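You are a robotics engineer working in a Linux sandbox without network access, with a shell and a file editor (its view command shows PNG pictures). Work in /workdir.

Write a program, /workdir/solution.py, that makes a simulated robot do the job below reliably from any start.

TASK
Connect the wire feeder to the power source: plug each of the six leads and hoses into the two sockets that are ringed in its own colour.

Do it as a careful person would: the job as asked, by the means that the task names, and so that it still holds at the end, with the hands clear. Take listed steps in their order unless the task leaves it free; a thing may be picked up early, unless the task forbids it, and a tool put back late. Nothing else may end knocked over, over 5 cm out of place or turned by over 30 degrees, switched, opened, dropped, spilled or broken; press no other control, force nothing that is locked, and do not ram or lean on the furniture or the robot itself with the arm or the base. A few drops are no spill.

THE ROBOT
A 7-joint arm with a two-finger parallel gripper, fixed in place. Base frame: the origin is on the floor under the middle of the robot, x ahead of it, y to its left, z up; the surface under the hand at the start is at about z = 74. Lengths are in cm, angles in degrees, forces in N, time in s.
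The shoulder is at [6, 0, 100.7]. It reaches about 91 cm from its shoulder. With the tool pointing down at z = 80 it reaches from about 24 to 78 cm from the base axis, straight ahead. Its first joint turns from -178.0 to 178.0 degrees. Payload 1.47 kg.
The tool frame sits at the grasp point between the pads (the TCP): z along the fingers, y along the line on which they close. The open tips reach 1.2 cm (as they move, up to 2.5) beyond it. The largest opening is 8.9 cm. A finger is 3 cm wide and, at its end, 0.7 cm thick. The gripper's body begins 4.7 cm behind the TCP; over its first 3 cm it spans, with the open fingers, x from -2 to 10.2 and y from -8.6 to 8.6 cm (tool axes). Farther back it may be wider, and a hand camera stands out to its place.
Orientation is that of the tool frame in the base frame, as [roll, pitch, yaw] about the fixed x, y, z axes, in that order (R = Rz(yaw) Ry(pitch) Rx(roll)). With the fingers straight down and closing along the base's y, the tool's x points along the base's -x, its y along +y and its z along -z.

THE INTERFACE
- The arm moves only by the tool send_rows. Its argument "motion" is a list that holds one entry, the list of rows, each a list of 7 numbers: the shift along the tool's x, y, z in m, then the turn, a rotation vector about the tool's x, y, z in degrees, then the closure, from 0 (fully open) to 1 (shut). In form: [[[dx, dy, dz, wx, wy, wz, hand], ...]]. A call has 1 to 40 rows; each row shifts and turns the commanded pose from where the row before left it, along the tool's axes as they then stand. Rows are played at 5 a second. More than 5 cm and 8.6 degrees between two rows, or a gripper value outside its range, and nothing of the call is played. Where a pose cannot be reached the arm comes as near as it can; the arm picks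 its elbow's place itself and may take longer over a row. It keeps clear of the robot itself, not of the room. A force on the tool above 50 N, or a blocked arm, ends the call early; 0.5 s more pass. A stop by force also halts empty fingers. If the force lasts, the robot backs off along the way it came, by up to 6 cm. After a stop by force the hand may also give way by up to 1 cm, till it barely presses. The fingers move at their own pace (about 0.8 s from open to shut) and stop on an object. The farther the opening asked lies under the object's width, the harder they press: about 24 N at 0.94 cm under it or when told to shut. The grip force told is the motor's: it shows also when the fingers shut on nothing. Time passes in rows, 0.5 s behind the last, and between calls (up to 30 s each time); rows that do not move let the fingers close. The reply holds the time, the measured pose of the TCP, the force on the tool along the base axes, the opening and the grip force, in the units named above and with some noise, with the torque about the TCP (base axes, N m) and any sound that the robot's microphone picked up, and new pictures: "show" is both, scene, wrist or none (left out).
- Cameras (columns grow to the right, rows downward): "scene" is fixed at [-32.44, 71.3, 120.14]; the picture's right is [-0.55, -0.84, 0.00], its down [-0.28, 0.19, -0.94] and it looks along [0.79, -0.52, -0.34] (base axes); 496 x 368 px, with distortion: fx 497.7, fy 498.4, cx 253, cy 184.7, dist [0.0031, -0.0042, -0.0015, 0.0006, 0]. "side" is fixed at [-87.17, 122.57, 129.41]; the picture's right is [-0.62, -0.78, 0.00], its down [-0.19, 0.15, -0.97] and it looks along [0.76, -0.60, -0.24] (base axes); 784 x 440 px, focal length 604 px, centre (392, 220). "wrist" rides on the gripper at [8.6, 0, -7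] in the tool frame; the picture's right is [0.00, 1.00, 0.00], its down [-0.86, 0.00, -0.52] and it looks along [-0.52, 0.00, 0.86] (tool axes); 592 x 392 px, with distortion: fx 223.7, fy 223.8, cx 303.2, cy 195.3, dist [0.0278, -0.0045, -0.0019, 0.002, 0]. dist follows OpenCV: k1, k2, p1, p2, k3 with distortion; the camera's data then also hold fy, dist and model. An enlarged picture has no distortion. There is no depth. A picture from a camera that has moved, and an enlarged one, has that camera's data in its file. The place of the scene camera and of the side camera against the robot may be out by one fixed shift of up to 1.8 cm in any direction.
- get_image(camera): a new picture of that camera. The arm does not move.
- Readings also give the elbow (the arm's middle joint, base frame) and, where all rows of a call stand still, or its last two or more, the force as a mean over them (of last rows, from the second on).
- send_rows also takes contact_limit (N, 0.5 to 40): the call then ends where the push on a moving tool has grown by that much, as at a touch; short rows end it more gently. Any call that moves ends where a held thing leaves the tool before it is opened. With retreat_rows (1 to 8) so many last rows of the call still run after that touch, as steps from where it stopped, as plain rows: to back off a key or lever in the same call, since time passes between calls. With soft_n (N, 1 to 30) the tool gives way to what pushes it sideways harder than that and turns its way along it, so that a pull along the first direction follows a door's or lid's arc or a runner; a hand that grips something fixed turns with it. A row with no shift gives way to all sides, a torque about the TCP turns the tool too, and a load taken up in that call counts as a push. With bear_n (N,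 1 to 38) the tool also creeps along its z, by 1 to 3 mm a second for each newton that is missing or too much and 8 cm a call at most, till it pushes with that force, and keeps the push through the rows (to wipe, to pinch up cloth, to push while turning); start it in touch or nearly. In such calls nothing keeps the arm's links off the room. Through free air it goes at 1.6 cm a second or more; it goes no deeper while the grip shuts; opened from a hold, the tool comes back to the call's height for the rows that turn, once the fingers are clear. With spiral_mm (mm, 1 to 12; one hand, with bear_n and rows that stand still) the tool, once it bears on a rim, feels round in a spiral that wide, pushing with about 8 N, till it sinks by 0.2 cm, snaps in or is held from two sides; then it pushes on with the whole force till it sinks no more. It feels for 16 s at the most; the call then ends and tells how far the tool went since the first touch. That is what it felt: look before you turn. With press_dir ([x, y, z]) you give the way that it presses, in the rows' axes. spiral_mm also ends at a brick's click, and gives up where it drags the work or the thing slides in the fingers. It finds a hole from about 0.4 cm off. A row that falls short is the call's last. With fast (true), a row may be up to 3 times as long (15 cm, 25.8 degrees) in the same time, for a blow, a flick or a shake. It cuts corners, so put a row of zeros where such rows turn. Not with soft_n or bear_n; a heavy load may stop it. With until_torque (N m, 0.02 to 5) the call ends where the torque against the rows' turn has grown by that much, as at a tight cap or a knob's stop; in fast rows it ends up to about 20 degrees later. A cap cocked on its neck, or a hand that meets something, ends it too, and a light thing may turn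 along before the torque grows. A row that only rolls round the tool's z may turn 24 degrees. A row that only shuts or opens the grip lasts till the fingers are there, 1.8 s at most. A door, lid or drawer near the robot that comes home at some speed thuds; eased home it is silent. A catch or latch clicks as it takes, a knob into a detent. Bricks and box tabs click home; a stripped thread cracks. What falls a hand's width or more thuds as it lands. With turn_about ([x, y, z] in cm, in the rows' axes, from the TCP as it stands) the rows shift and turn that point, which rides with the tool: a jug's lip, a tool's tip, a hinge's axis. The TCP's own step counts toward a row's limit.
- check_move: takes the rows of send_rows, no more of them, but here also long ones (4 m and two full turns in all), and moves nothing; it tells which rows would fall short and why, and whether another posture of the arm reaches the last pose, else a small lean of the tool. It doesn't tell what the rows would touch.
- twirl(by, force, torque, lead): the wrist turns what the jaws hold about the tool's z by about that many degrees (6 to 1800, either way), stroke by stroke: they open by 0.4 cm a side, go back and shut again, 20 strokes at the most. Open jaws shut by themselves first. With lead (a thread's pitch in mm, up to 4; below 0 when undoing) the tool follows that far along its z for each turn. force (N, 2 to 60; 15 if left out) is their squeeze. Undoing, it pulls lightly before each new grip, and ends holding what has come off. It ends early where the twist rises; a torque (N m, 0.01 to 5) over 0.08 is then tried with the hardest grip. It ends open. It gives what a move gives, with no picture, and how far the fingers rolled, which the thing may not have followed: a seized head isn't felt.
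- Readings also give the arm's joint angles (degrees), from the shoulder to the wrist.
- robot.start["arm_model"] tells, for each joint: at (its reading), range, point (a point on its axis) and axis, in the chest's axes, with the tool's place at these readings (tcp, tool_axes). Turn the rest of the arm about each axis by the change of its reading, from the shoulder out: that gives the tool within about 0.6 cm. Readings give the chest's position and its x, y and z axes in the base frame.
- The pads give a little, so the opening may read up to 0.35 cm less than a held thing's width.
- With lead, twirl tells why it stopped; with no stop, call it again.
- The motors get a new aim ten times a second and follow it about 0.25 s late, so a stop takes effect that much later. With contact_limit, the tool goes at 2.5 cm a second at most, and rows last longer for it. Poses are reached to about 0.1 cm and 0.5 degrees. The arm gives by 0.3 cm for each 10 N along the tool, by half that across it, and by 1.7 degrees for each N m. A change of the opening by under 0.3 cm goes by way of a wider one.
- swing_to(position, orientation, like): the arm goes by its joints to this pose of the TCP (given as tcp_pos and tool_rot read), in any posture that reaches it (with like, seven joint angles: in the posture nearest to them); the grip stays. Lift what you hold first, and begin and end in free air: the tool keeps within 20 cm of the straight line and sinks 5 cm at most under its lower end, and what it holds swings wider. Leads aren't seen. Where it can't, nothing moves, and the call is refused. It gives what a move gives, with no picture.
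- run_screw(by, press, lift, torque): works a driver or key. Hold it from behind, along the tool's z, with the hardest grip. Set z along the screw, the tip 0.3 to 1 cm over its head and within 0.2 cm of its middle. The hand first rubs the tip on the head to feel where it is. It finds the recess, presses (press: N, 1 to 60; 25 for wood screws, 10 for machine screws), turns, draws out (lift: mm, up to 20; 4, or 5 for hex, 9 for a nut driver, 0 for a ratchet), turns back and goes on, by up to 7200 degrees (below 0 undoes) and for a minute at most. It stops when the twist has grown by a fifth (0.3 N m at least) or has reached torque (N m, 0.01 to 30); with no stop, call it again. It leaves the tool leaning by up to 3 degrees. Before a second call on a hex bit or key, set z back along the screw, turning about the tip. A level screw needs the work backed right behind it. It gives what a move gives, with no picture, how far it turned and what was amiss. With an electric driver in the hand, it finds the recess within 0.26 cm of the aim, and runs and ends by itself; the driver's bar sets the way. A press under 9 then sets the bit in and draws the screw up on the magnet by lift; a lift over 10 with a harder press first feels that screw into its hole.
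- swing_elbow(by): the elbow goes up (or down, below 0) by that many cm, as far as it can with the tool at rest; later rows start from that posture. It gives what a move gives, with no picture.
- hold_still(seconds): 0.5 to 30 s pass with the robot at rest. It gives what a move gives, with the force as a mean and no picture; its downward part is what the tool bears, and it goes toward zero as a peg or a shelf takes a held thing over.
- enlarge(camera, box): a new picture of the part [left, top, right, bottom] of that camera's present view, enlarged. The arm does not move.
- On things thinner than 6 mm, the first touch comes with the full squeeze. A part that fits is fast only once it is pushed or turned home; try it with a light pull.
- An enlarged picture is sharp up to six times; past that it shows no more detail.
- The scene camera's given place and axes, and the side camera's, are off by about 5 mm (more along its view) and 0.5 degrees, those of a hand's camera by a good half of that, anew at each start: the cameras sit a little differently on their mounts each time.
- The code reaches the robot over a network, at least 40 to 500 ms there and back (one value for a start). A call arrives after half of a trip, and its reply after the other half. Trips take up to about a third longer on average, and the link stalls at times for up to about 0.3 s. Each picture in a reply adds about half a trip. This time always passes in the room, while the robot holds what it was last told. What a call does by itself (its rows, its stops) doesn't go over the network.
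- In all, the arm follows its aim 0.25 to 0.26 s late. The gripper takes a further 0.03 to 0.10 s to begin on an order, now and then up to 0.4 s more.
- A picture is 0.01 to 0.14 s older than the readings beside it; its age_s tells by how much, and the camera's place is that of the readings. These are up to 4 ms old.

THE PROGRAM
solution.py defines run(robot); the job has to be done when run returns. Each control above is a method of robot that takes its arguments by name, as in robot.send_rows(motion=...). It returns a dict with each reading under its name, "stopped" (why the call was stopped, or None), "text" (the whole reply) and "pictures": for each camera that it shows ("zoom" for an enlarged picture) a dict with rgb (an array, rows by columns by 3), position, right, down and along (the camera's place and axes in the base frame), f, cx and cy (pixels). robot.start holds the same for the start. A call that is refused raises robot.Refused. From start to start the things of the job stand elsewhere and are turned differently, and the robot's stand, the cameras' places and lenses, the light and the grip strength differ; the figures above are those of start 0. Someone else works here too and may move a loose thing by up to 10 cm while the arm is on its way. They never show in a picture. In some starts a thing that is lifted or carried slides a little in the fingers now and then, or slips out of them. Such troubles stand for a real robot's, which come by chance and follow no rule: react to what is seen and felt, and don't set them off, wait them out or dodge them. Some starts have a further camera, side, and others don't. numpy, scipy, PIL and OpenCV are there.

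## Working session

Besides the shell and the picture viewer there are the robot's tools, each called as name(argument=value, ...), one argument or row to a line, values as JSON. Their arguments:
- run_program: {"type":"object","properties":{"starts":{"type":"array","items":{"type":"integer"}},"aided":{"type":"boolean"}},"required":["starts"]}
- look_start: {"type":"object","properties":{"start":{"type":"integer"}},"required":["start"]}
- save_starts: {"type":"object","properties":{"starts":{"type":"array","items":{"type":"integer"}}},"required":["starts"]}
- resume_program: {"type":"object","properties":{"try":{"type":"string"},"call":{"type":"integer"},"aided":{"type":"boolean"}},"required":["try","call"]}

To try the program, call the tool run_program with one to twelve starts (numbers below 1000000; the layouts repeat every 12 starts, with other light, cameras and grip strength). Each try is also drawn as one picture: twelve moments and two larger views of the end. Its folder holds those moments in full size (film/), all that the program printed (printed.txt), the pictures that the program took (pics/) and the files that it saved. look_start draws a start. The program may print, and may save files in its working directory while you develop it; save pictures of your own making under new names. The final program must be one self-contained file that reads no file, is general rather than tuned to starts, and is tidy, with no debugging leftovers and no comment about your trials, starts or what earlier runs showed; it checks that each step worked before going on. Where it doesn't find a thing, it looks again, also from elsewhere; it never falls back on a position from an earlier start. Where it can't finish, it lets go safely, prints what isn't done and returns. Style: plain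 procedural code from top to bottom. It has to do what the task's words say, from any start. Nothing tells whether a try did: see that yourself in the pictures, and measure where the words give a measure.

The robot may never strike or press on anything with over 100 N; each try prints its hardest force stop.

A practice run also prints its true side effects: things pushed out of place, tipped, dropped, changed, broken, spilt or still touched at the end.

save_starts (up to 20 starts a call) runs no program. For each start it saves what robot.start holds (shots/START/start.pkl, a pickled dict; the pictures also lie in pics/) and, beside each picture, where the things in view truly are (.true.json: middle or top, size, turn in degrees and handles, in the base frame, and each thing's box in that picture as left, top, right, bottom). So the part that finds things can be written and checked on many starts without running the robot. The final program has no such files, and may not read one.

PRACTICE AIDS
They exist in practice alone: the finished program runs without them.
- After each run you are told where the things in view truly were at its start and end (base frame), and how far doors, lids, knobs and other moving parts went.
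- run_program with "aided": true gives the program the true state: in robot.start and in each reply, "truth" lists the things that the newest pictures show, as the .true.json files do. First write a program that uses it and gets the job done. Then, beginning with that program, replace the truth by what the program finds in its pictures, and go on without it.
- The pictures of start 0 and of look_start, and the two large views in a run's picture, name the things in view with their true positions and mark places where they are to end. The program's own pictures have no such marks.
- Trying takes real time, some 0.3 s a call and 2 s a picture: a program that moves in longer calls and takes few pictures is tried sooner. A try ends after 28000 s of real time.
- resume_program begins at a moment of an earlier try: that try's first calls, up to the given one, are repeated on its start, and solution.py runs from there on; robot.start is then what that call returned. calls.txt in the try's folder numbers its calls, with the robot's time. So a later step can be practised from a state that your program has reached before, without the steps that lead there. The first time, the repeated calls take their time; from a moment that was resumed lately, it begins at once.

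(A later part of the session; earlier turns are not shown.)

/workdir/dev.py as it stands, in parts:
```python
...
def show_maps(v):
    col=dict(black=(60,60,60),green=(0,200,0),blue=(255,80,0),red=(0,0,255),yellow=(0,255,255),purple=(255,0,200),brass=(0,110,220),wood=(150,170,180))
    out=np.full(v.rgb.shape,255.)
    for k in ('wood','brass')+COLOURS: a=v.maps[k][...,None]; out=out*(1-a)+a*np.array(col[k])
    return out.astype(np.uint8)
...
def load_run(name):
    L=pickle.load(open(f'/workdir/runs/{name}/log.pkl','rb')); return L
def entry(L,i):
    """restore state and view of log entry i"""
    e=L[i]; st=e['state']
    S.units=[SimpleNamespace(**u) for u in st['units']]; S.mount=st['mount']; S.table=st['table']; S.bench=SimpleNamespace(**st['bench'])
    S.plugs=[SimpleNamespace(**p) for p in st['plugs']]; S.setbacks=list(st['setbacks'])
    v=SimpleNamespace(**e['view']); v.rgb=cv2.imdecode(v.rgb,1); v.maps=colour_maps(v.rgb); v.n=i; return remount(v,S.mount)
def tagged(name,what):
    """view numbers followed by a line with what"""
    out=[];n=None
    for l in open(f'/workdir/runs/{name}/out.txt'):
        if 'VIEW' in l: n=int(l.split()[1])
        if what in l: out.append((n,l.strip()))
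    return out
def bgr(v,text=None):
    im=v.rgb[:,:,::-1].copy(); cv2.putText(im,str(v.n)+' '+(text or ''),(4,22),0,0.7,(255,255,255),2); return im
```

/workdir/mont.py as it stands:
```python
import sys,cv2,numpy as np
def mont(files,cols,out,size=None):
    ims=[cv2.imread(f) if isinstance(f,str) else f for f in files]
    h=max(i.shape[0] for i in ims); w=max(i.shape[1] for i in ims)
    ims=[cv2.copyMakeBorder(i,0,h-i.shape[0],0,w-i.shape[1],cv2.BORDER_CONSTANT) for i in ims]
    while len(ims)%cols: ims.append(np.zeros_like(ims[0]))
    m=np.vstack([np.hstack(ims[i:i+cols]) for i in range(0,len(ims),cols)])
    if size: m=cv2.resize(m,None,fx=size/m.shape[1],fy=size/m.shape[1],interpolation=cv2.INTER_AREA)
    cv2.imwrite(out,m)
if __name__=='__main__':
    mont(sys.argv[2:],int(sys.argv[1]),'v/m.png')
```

```bash
cd /workdir && f=runs/011_start2/out.txt; for c in 110 174 205 293; do n=$(grep -n "\.c$c " $f | cut -d: -f1); sed -n "$n,$((n+22))p" $f | sed -E 's/ J \[[^]]*\]//; s/; the commanded pose.*(heard|$)/ \1/' | cut -c1-250 | awk '/< insert/{print;exit}{print}'; echo; done
```

```text
   .c110 t230 send_ 3  [65.18,2.27,80.87] [-0.0,14.0,-0.0] F [-0.5,0.6,-0.4] w 1.80 
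   .c111 t231 send_ 3  [65.18,2.29,80.89] [-0.0,14.0,-0.0] F [0.1,-0.1,-0.2] w 1.80 
   .c112 t234 send_ 17 contact [65.93,2.24,81.0] [-0.0,14.0,-0.0] F [-1.7,0.0,1.5] w 1.80 STOP stopped in row 11: the force on the tool changed by as much as was asked 
   .c113 t236 send_ 7  [62.86,2.27,81.06] [-0.0,14.0,0.0] F [0.0,0.9,-1.2] w 1.80 
   .c114 t238 send_ 1  [62.86,2.26,81.03] [-0.0,14.0,0.0] F [-0.1,0.1,-0.5] w 1.80 
   VIEW 22 call 115
   = held_plug ([0.08,0.0,2.39] 17.04 0.51)
   .c116 t240 send_ 3  [65.14,2.25,81.11] [-0.0,18.0,0.0] F [0.1,-0.9,-0.3] w 1.80 
   .c117 t241 send_ 3  [65.13,2.26,81.12] [-0.0,18.0,0.0] F [0.0,0.1,-1.0] w 1.80 
   .c118 t244 send_ 12 contact [66.12,2.24,80.94] [-0.0,17.0,0.0] F [1.5,-0.1,-2.8] w 1.80 STOP stopped in row 8: the force on the tool changed by as much as was asked 
   .c119 t248 send_ 5 bear_n,spiral_,press_d [67.44,2.21,81.05] [-0.0,15.0,-0.0] F [-1.1,-0.8,-1.4] w 1.80 STOP stopped in row 5: it sank and bears again, or is held from two sides 
   > holds_fast <unit [69.92,4.71,78.83] h-0.1 s1.00>
    .c120 t249 send_ 1  [67.44,2.21,81.05] [-0.0,15.0,-0.0] F [-0.8,0.1,-1.6] w 1.80 
    .c121 t250 send_ 3  [67.42,2.2,81.03] [0.0,15.0,-0.0] F [4.7,0.0,-2.7] w 1.80 
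    .c122 t252 send_ 1  [67.43,2.2,81.05] [-0.0,15.0,-0.0] F [-0.1,-0.8,-0.2] w 1.80 
   < holds_fast True
   .c123 t253 send_ 1  [67.43,2.2,81.04] [-0.0,15.0,-0.0] F [-0.8,0.7,0.4] w 2.80 
   .c124 t254 send_ 3  [66.26,2.17,83.75] [0.0,15.0,-0.0] F [0.4,0.2,0.2] w 2.80 
   .c125 t255 send_ 1  [66.3,2.26,85.89] [-0.0,15.0,-0.0] F [0.0,0.6,-0.5] w 2.80 
  < insert True

   .c174 t352 send_ 6  [62.66,7.15,80.64] [-0.0,20.0,0.0] F [0.2,-0.3,0.1] w 1.81 
   .c175 t353 send_ 1  [62.64,7.16,80.67] [-0.0,20.0,0.0] F [1.0,0.6,-0.1] w 1.81 
   VIEW 31 call 176
   = held_plug ([-0.03,0.0,2.41] 19.24 0.60)
   .c177 t356 send_ 3  [65.08,7.14,80.98] [-0.0,19.0,0.0] F [0.4,-0.4,-0.1] w 1.81 
   .c178 t357 send_ 3  [65.04,7.1,81.01] [-0.0,19.0,0.0] F [0.2,-0.5,-1.0] w 1.81 
   .c179 t362 send_ 17 contact [67.42,7.19,81.01] [-0.0,18.0,-0.0] F [-17.7,-0.6,5.8] w 1.81  heard: snap
   > holds_fast <unit [69.92,4.71,78.83] h-0.1 s1.00>
    .c180 t363 send_ 3  [67.39,7.19,80.97] [0.0,19.0,0.0] F [-0.1,0.9,-2.3] w 1.81 
    .c181 t364 send_ 3  [67.38,7.19,80.96] [-0.0,19.0,0.0] F [4.0,1.1,-3.9] w 1.81 
    .c182 t366 send_ 3  [67.37,7.17,80.97] [0.0,19.0,0.0] F [7.8,2.1,-7.0] w 1.81 
    .c183 t367 send_ 2  [67.38,7.18,80.99] [0.0,19.0,0.0] F [0.2,1.2,-4.5] w 1.81 
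   < holds_fast True
   .c184 t369 send_ 1  [67.4,7.16,81.02] [0.0,19.0,0.0] F [-0.6,0.3,-0.1] w 2.80 
   .c185 t371 send_ 3  [66.19,7.06,83.86] [-0.0,19.0,0.0] F [-0.3,-0.2,-0.3] w 2.80 
   .c186 t372 send_ 1  [66.22,7.13,85.99] [-0.0,19.0,0.0] F [-1.4,-0.9,-0.1] w 2.80 
  < insert True

   .c205 t408 send_ 1  [59.82,-35.81,81.18] [-9.0,20.0,0.0] F [-0.4,0.6,0.4] w 1.79 
   VIEW 36 call 206
   = held_plug ([-0.11,0.0,2.54] 19.15 0.49)
   .c207 t410 send_ 3  [62.2,-36.21,81.33] [-9.0,19.0,0.0] F [0.2,0.2,0.3] w 1.79 
   .c208 t412 send_ 3  [62.17,-36.2,81.33] [-9.0,19.0,0.0] F [1.2,0.4,-1.4] w 1.79 
   .c209 t416 send_ 15 contact [64.28,-36.61,81.16] [-9.0,18.0,0.0] F [-1.8,-0.4,-1.7] w 1.79 STOP stopped in row 15: the force on the tool changed by as much as was asked 
   > holds_fast <unit [67.26,-34.55,78.83] h-9.2 s0.97>
    .c210 t417 send_ 1  [64.26,-36.58,81.13] [-9.0,19.0,0.0] F [1.3,-3.0,-3.6] w 1.79 
    .c211 t418 send_ 3  [64.26,-36.59,81.13] [-9.0,19.0,0.0] F [2.9,-1.9,-3.9] w 1.79 
    .c212 t420 send_ 3  [64.25,-36.58,81.12] [-9.0,19.0,0.0] F [6.0,-3.4,-5.1] w 1.79 
    .c213 t421 send_ 1  [64.25,-36.58,81.13] [-9.0,19.0,0.0] F [0.4,-2.2,-3.3] w 1.79 
   < holds_fast True
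   .c214 t423 send_ 1  [64.26,-36.58,81.15] [-9.0,19.0,-0.0] F [-0.3,-0.4,0.7] w 2.82 
   .c215 t424 send_ 3  [63.01,-36.29,84.04] [-9.0,19.0,-0.0] F [0.2,-0.3,-0.3] w 2.82 
   .c216 t426 send_ 1  [62.84,-36.23,86.16] [-9.0,19.0,-0.0] F [1.0,0.2,0.2] w 2.82 
  < insert True

   .c293 t571 send_ 1  [62.64,12.2,80.59] [-0.0,20.0,-0.0] F [0.3,0.0,-1.1] w 1.78 
   VIEW 47 call 294
   = held_plug ([0.02,0.0,2.36] 18.77 0.49)
   .c295 t573 send_ 3  [65.04,12.22,80.94] [-0.0,19.0,-0.0] F [0.6,0.7,-0.5] w 1.78 
   .c296 t574 send_ 3  [65.03,12.2,80.95] [-0.0,19.0,-0.0] F [-0.3,0.9,0.2] w 1.78 
   .c297 t579 send_ 17 contact [67.34,12.23,80.91] [0.0,19.0,-0.0] F [-1.9,0.4,0.4] w 1.78 STOP stopped in row 17: the force on the tool changed by as much as was asked 
   > holds_fast <unit [69.92,4.71,78.83] h-0.1 s1.00>
    .c298 t580 send_ 1  [67.33,12.2,80.9] [0.0,19.0,0.0] F [1.3,1.9,-1.2] w 1.78 
    .c299 t582 send_ 3  [67.32,12.2,80.89] [0.0,19.0,0.0] F [6.0,2.4,-3.8] w 1.78 
    .c300 t583 send_ 2  [67.33,12.21,80.91] [0.0,19.0,-0.0] F [-3.4,0.9,-0.8] w 1.78 
   < holds_fast True
   .c301 t584 send_ 1  [67.46,12.19,81.02] [-0.0,19.0,-0.0] F [0.2,0.3,-0.4] w 2.79 
   .c302 t586 send_ 3  [66.16,12.18,83.56] [-0.0,19.0,-0.0] F [-1.0,0.3,0.9] w 2.79 
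   .c303 t587 send_ 1  [66.15,12.12,85.88] [-0.0,19.0,-0.0] F [0.6,0.2,0.2] w 2.79 
  < insert True
```

```bash
cd /workdir && f=runs/011_start2/out.txt; grep -E "heard|> insert|< insert" $f | sed -E 's/ J \[[^]]*\]//; s/STOP.*heard/ STOP heard/;s/<unit.*> //' | cut -c1-130 | grep -B1 -A1 heard | grep -v '^--' | cut -c1-110| head -60; grep -o "STOP.*" $f | sed -E 's/row [0-9]+/row N/;s/ heard.*//' | sort | uniq -c; n=$(grep -n "VIEW 116" $f | cut -d: -f1); sed -n "$n,$((n+14))p" $f | sed -E 's/ J \[[^]]*\]//' | cut -c1-170
cat > t7.py <<'E'
from dev import *
name='011_start2'; L=load_run(name); n=tagged(name,'> check_sock')[0][0]
ims=[]
for i in (n+1,n+2):
    v=entry(L,i); ims+=[bgr(v),show_maps(v)]
mont(ims,2,'v/m.png',1600)
E
python3 t7.py
```

```text
  > insert red [0.15,-0.0,2.13] 20.06
   .c119 t248 send_ 5 bear_n,spiral_,press_d [67.44,2.21,81.05] [-0.0,15.0,-0.0] F [-1.1,-0.8,-1.4] w 1.80  ST
  < insert True
  > insert blue [0.08,0.0,2.28] 20.01
   .c155 t318 send_ 5 bear_n,spiral_,press_d [63.8,-41.67,81.22] [-9.0,10.0,2.0] F [-1.4,0.0,-0.3] w 1.79  STO
  < insert True
  > insert blue [0.14,0.0,2.11] 20.04
   .c179 t362 send_ 17 contact [67.42,7.19,81.01] [-0.0,18.0,-0.0] F [-17.7,-0.6,5.8] w 1.81  heard: snap
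  < insert True
  > insert purple [-0.03,-0.0,2.43] 20.04
   .c209 t416 send_ 15 contact [64.28,-36.61,81.16] [-9.0,18.0,0.0] F [-1.8,-0.4,-1.7] w 1.79  STOP heard: sna
  < insert True
  > insert black [0.08,0.0,2.57] 20.21
   .c241 t477 send_ 5 bear_n,spiral_,press_d [65.87,-26.71,80.85] [-9.0,19.0,0.0] F [-1.9,1.0,0.1] w 1.80  STO
  < insert True
  > insert black [0.14,-0.0,2.32] 20.06
   .c273 t536 send_ 5 bear_n,spiral_,press_d [67.58,17.23,80.91] [-0.0,14.0,-0.0] F [-1.8,-0.7,-1.7] w 1.95  S
  < insert True
  > insert green [0.22,-0.0,2.07] 19.95
   .c297 t579 send_ 17 contact [67.34,12.23,80.91] [0.0,19.0,-0.0] F [-1.9,0.4,0.4] w 1.78  STOP heard: snap
  < insert True
  > insert red [0.26,-0.0,2.12] 19.91
   .c530 t1048 send_ 17 contact [65.09,-31.67,81.1] [-9.0,14.0,0.0] F [-0.8,1.8,-0.2] w 1.81  STOP heard: snap
  < insert True
  > insert purple [0.28,-0.0,2.18] 19.86
   .c587 t1156 send_ 16 contact [67.15,-7.78,80.71] [0.0,19.0,0.0] F [-2.9,1.7,0.2] w 1.82  STOP heard: snap
  < insert True
  > insert yellow [0.11,0.0,2.27] 19.92
   .c857 t1666 send_ 16 contact [62.58,-46.47,81.22] [-9.0,18.0,0.0] F [-1.0,0.8,-0.5] w 1.81  STOP heard: sna
  < insert True
  > insert green [0.15,-0.0,2.18] 19.87
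   .c968 t1929 send_ 5 bear_n,spiral_,press_d [66.81,-21.83,80.88] [-9.0,15.0,1.0] F [-3.4,0.9,-0.9] w 1.81  S
  < insert True
      5 STOP stopped in row N: it sank and bears again, or is held from two sides; the commanded pose is now the measured one
      3 STOP stopped in row N: it sank and bears again, or is held from two sides; the commanded pose is now the measured one stopped in row 5: it sank and bears again, or is held from two sides; the commanded pose is now the measured one
     52 STOP stopped in row N: the force on the tool changed by as much as was asked; the commanded pose now lies on the row's line, as far along as the tool got
   VIEW 116 call 790
   = held_plug ([0.28,0.0,1.8] 18.52 0.49)
   .c791 t1530 send_ 3  [65.21,-2.78,80.39] [-0.0,18.0,-0.0] F [0.6,0.6,-0.2] w 1.82 
   .c792 t1532 send_ 3  [65.2,-2.79,80.42] [-0.0,18.0,-0.0] F [-0.7,-0.2,0.2] w 1.82 
   .c793 t1534 send_ 11 contact [65.94,-2.77,80.34] [-0.0,18.0,-0.0] F [-1.0,-0.4,-0.1] w 1.82 STOP stopped in row 6: the force on the tool changed by as much as was aske
   .c794 t1540 send_ 5 bear_n,spiral_,press_d [67.0,-2.82,80.82] [0.0,16.0,0.0] F [-1.4,0.7,-0.4] w 1.82 STOP stopped in row 5: it sank and bears again, or is held from t
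   > holds_fast <unit [69.92,4.71,78.83] h-0.1 s1.00>
    .c795 t1541 send_ 1  [67.0,-2.82,80.82] [0.0,16.0,0.0] F [-1.3,-0.5,0.3] w 1.82 
    .c796 t1543 send_ 3  [66.99,-2.82,80.81] [0.0,16.0,0.0] F [2.7,1.5,-1.3] w 1.82 
    .c797 t1544 send_ 3  [66.97,-2.83,80.81] [1.0,16.0,0.0] F [6.9,-0.6,-3.3] w 1.82 
    .c798 t1545 send_ 2  [66.96,-2.83,80.82] [1.0,16.0,0.0] F [-3.5,0.1,2.2] w 1.82 
   < holds_fast True
   .c799 t1547 send_ 1  [66.97,-2.83,80.82] [0.0,16.0,0.0] F [0.2,-0.1,0.7] w 2.82 
   .c800 t1549 send_ 3  [65.82,-2.84,83.49] [0.0,16.0,0.0] F [0.6,0.4,0.1] w 2.82 
   .c801 t1550 send_ 1  [65.86,-2.84,85.97] [0.0,16.0,0.0] F [0.0,0.2,0.9] w 2.82 
```

View /workdir/v/m.png

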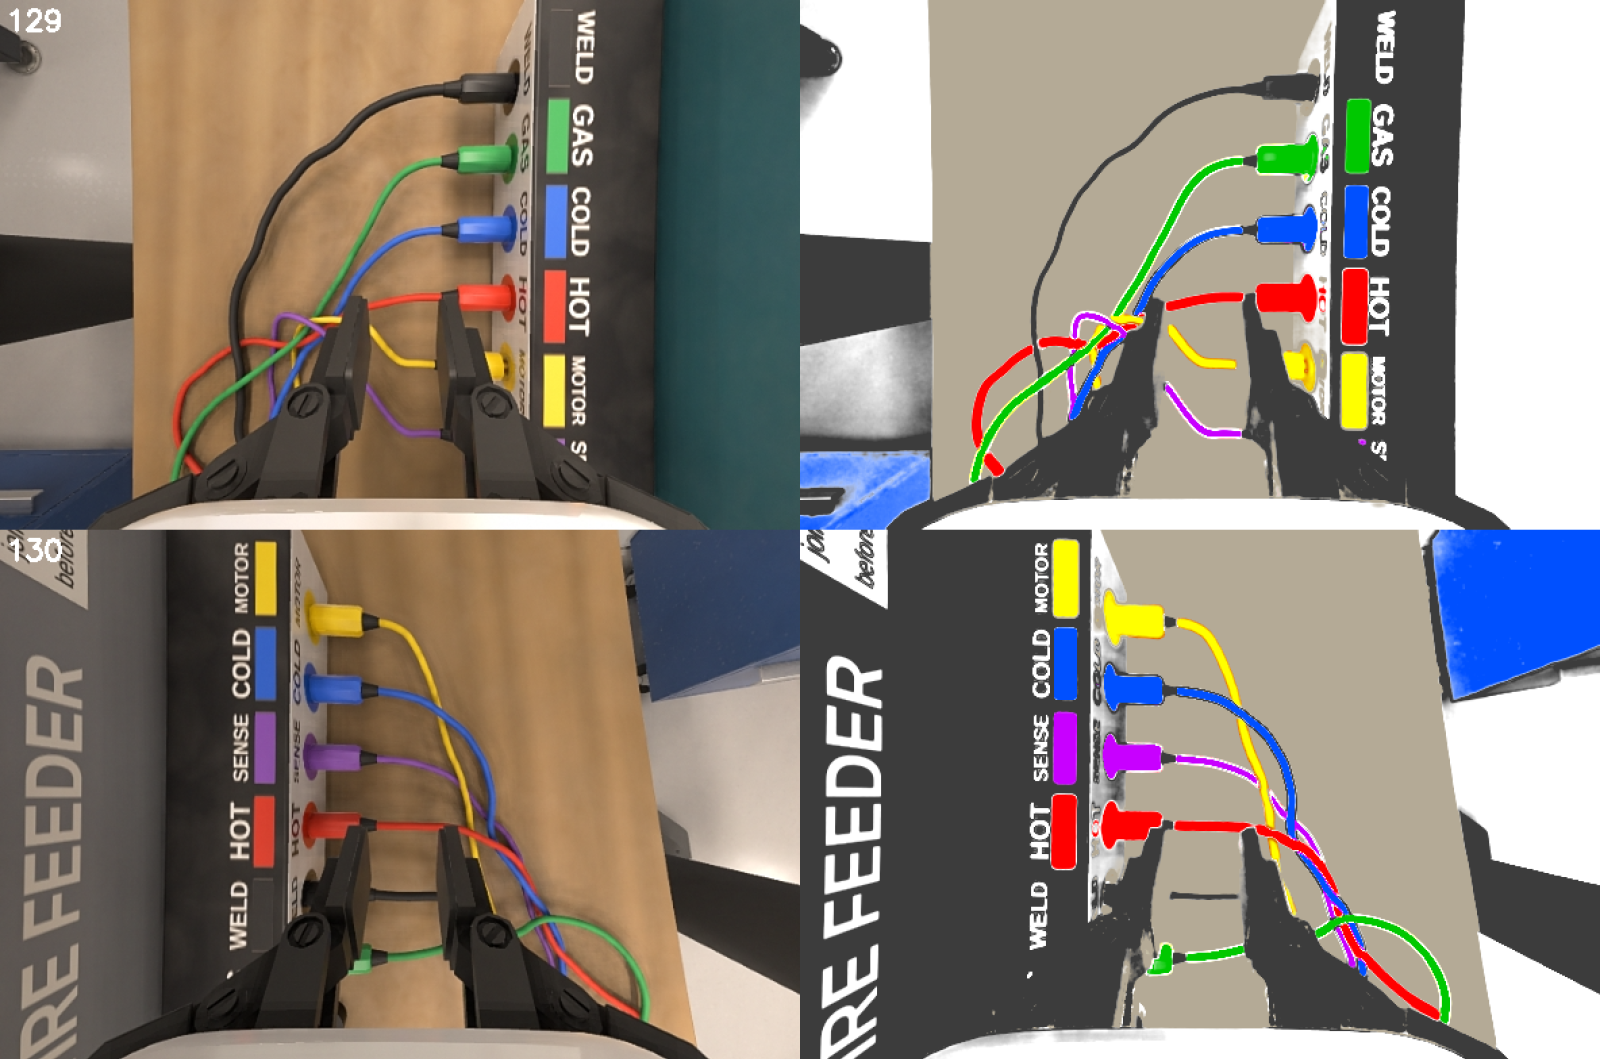

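```bash
cd /workdir && f=runs/011_start2/out.txt; grep -B9 "< take_hold False" $f | grep -E "contact|take_hold <|send_ 1 " | sed -E 's/ J \[[^]]*\]//;s/: the force.*//' | cut -c1-170
cat > t7.py <<'E'
from dev import *
name='011_start2'; L=load_run(name); T=tagged(name,'grip_to_insert <')
ims=[]
for n,l in T:
    c=float(l.split('clutter=')[1][:4])
    if c>0.1: ims.append(bgr(entry(L,n),'%.2f'%c))
mont(ims[:12],4,'v/m.png',1900)
E
python3 t7.py
```

```text
  > take_hold <position=[60.69,13.82,76.89] angles=(84.02 19.98 0.00) opening=2.30 depth=0.76 clutter=0.18> 0.30 (1.55 2.05)
   .c309 t598 send_ 1  [60.19,8.89,85.5] [84.0,21.0,-0.0] F [-0.9,0.2,0.2] w 2.31 
   .c311 t602 send_ 11 contact [61.0,13.57,79.9] [84.0,20.0,-1.0] F [-1.3,-2.4,2.4] w 2.28 STOP stopped in row 5
   .c312 t603 send_ 1  [61.01,13.58,79.9] [84.0,20.0,-1.0] F [-1.3,-1.6,4.2] w 2.28 
   .c314 t606 send_ 1  [60.87,13.76,85.71] [84.0,20.0,-1.0] F [-0.3,-0.6,-0.2] w 2.31 
  > take_hold <position=[56.78,-58.71,76.92] angles=(-85.88 -8.05 0.00) opening=2.30 depth=0.80> -0.15 (1.40 2.90)
   .c463 t912 send_ 1  [56.36,-52.98,85.24] [-84.0,20.0,-0.0] F [0.2,0.1,0.3] w 2.30 
  > take_hold <position=[60.92,13.78,76.7] angles=(73.24 7.14 0.00) opening=2.30 depth=0.58> -0.15 (1.40 2.90)
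   .c489 t962 send_ 1  [59.14,8.62,85.2] [72.0,20.0,0.0] F [-0.4,0.3,-0.5] w 2.34 
   .c491 t965 send_ 11 contact [60.85,13.36,79.59] [73.0,7.0,-0.0] F [-0.9,-0.9,3.1] w 2.30 STOP stopped in row 5
   .c492 t966 send_ 1  [60.85,13.36,79.59] [73.0,7.0,-0.0] F [-0.4,-1.4,3.8] w 2.30 
   .c494 t969 send_ 1  [60.71,13.25,85.81] [73.0,7.0,-0.0] F [-0.9,0.1,0.4] w 2.30 
  > take_hold <position=[56.71,-57.62,77.38] angles=(-82.10 11.51 0.00) opening=3.00 depth=0.80 clutter=0.00> 0.30 (1.55 2.05)
   .c543 t1068 send_ 1  [56.06,-52.75,85.16] [-84.0,20.0,0.0] F [0.2,0.4,-0.2] w 3.00 
  > take_hold <position=[54.77,5.7,77.34] angles=(72.87 12.03 0.00) opening=3.00 depth=0.80 clutter=0.16> 0.30 (1.55 2.05)
   .c622 t1219 send_ 1  [53.08,0.82,85.14] [72.0,20.0,0.0] F [0.8,-0.8,-0.1] w 2.99 
   .c624 t1224 send_ 10 contact [54.9,5.59,77.39] [73.0,12.0,-0.0] F [1.0,1.1,2.9] w 3.03 
   .c625 t1230 send_ 1  [54.88,5.75,77.4] [73.0,12.0,-0.0] F [3.4,1.4,2.5] w 2.08 
   .c626 t1233 send_ 1  [54.94,5.93,77.37] [73.0,12.0,-0.0] F [0.8,-0.3,0.9] w 2.96 
  > take_hold <position=[53.36,-58.63,76.95] angles=(-71.66 -7.49 0.00) opening=2.30 depth=0.80> -0.15 (1.40 2.90)
   .c634 t1248 send_ 1  [51.34,-53.03,85.35] [-72.0,20.0,0.0] F [0.0,0.3,0.3] w 2.25 
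```

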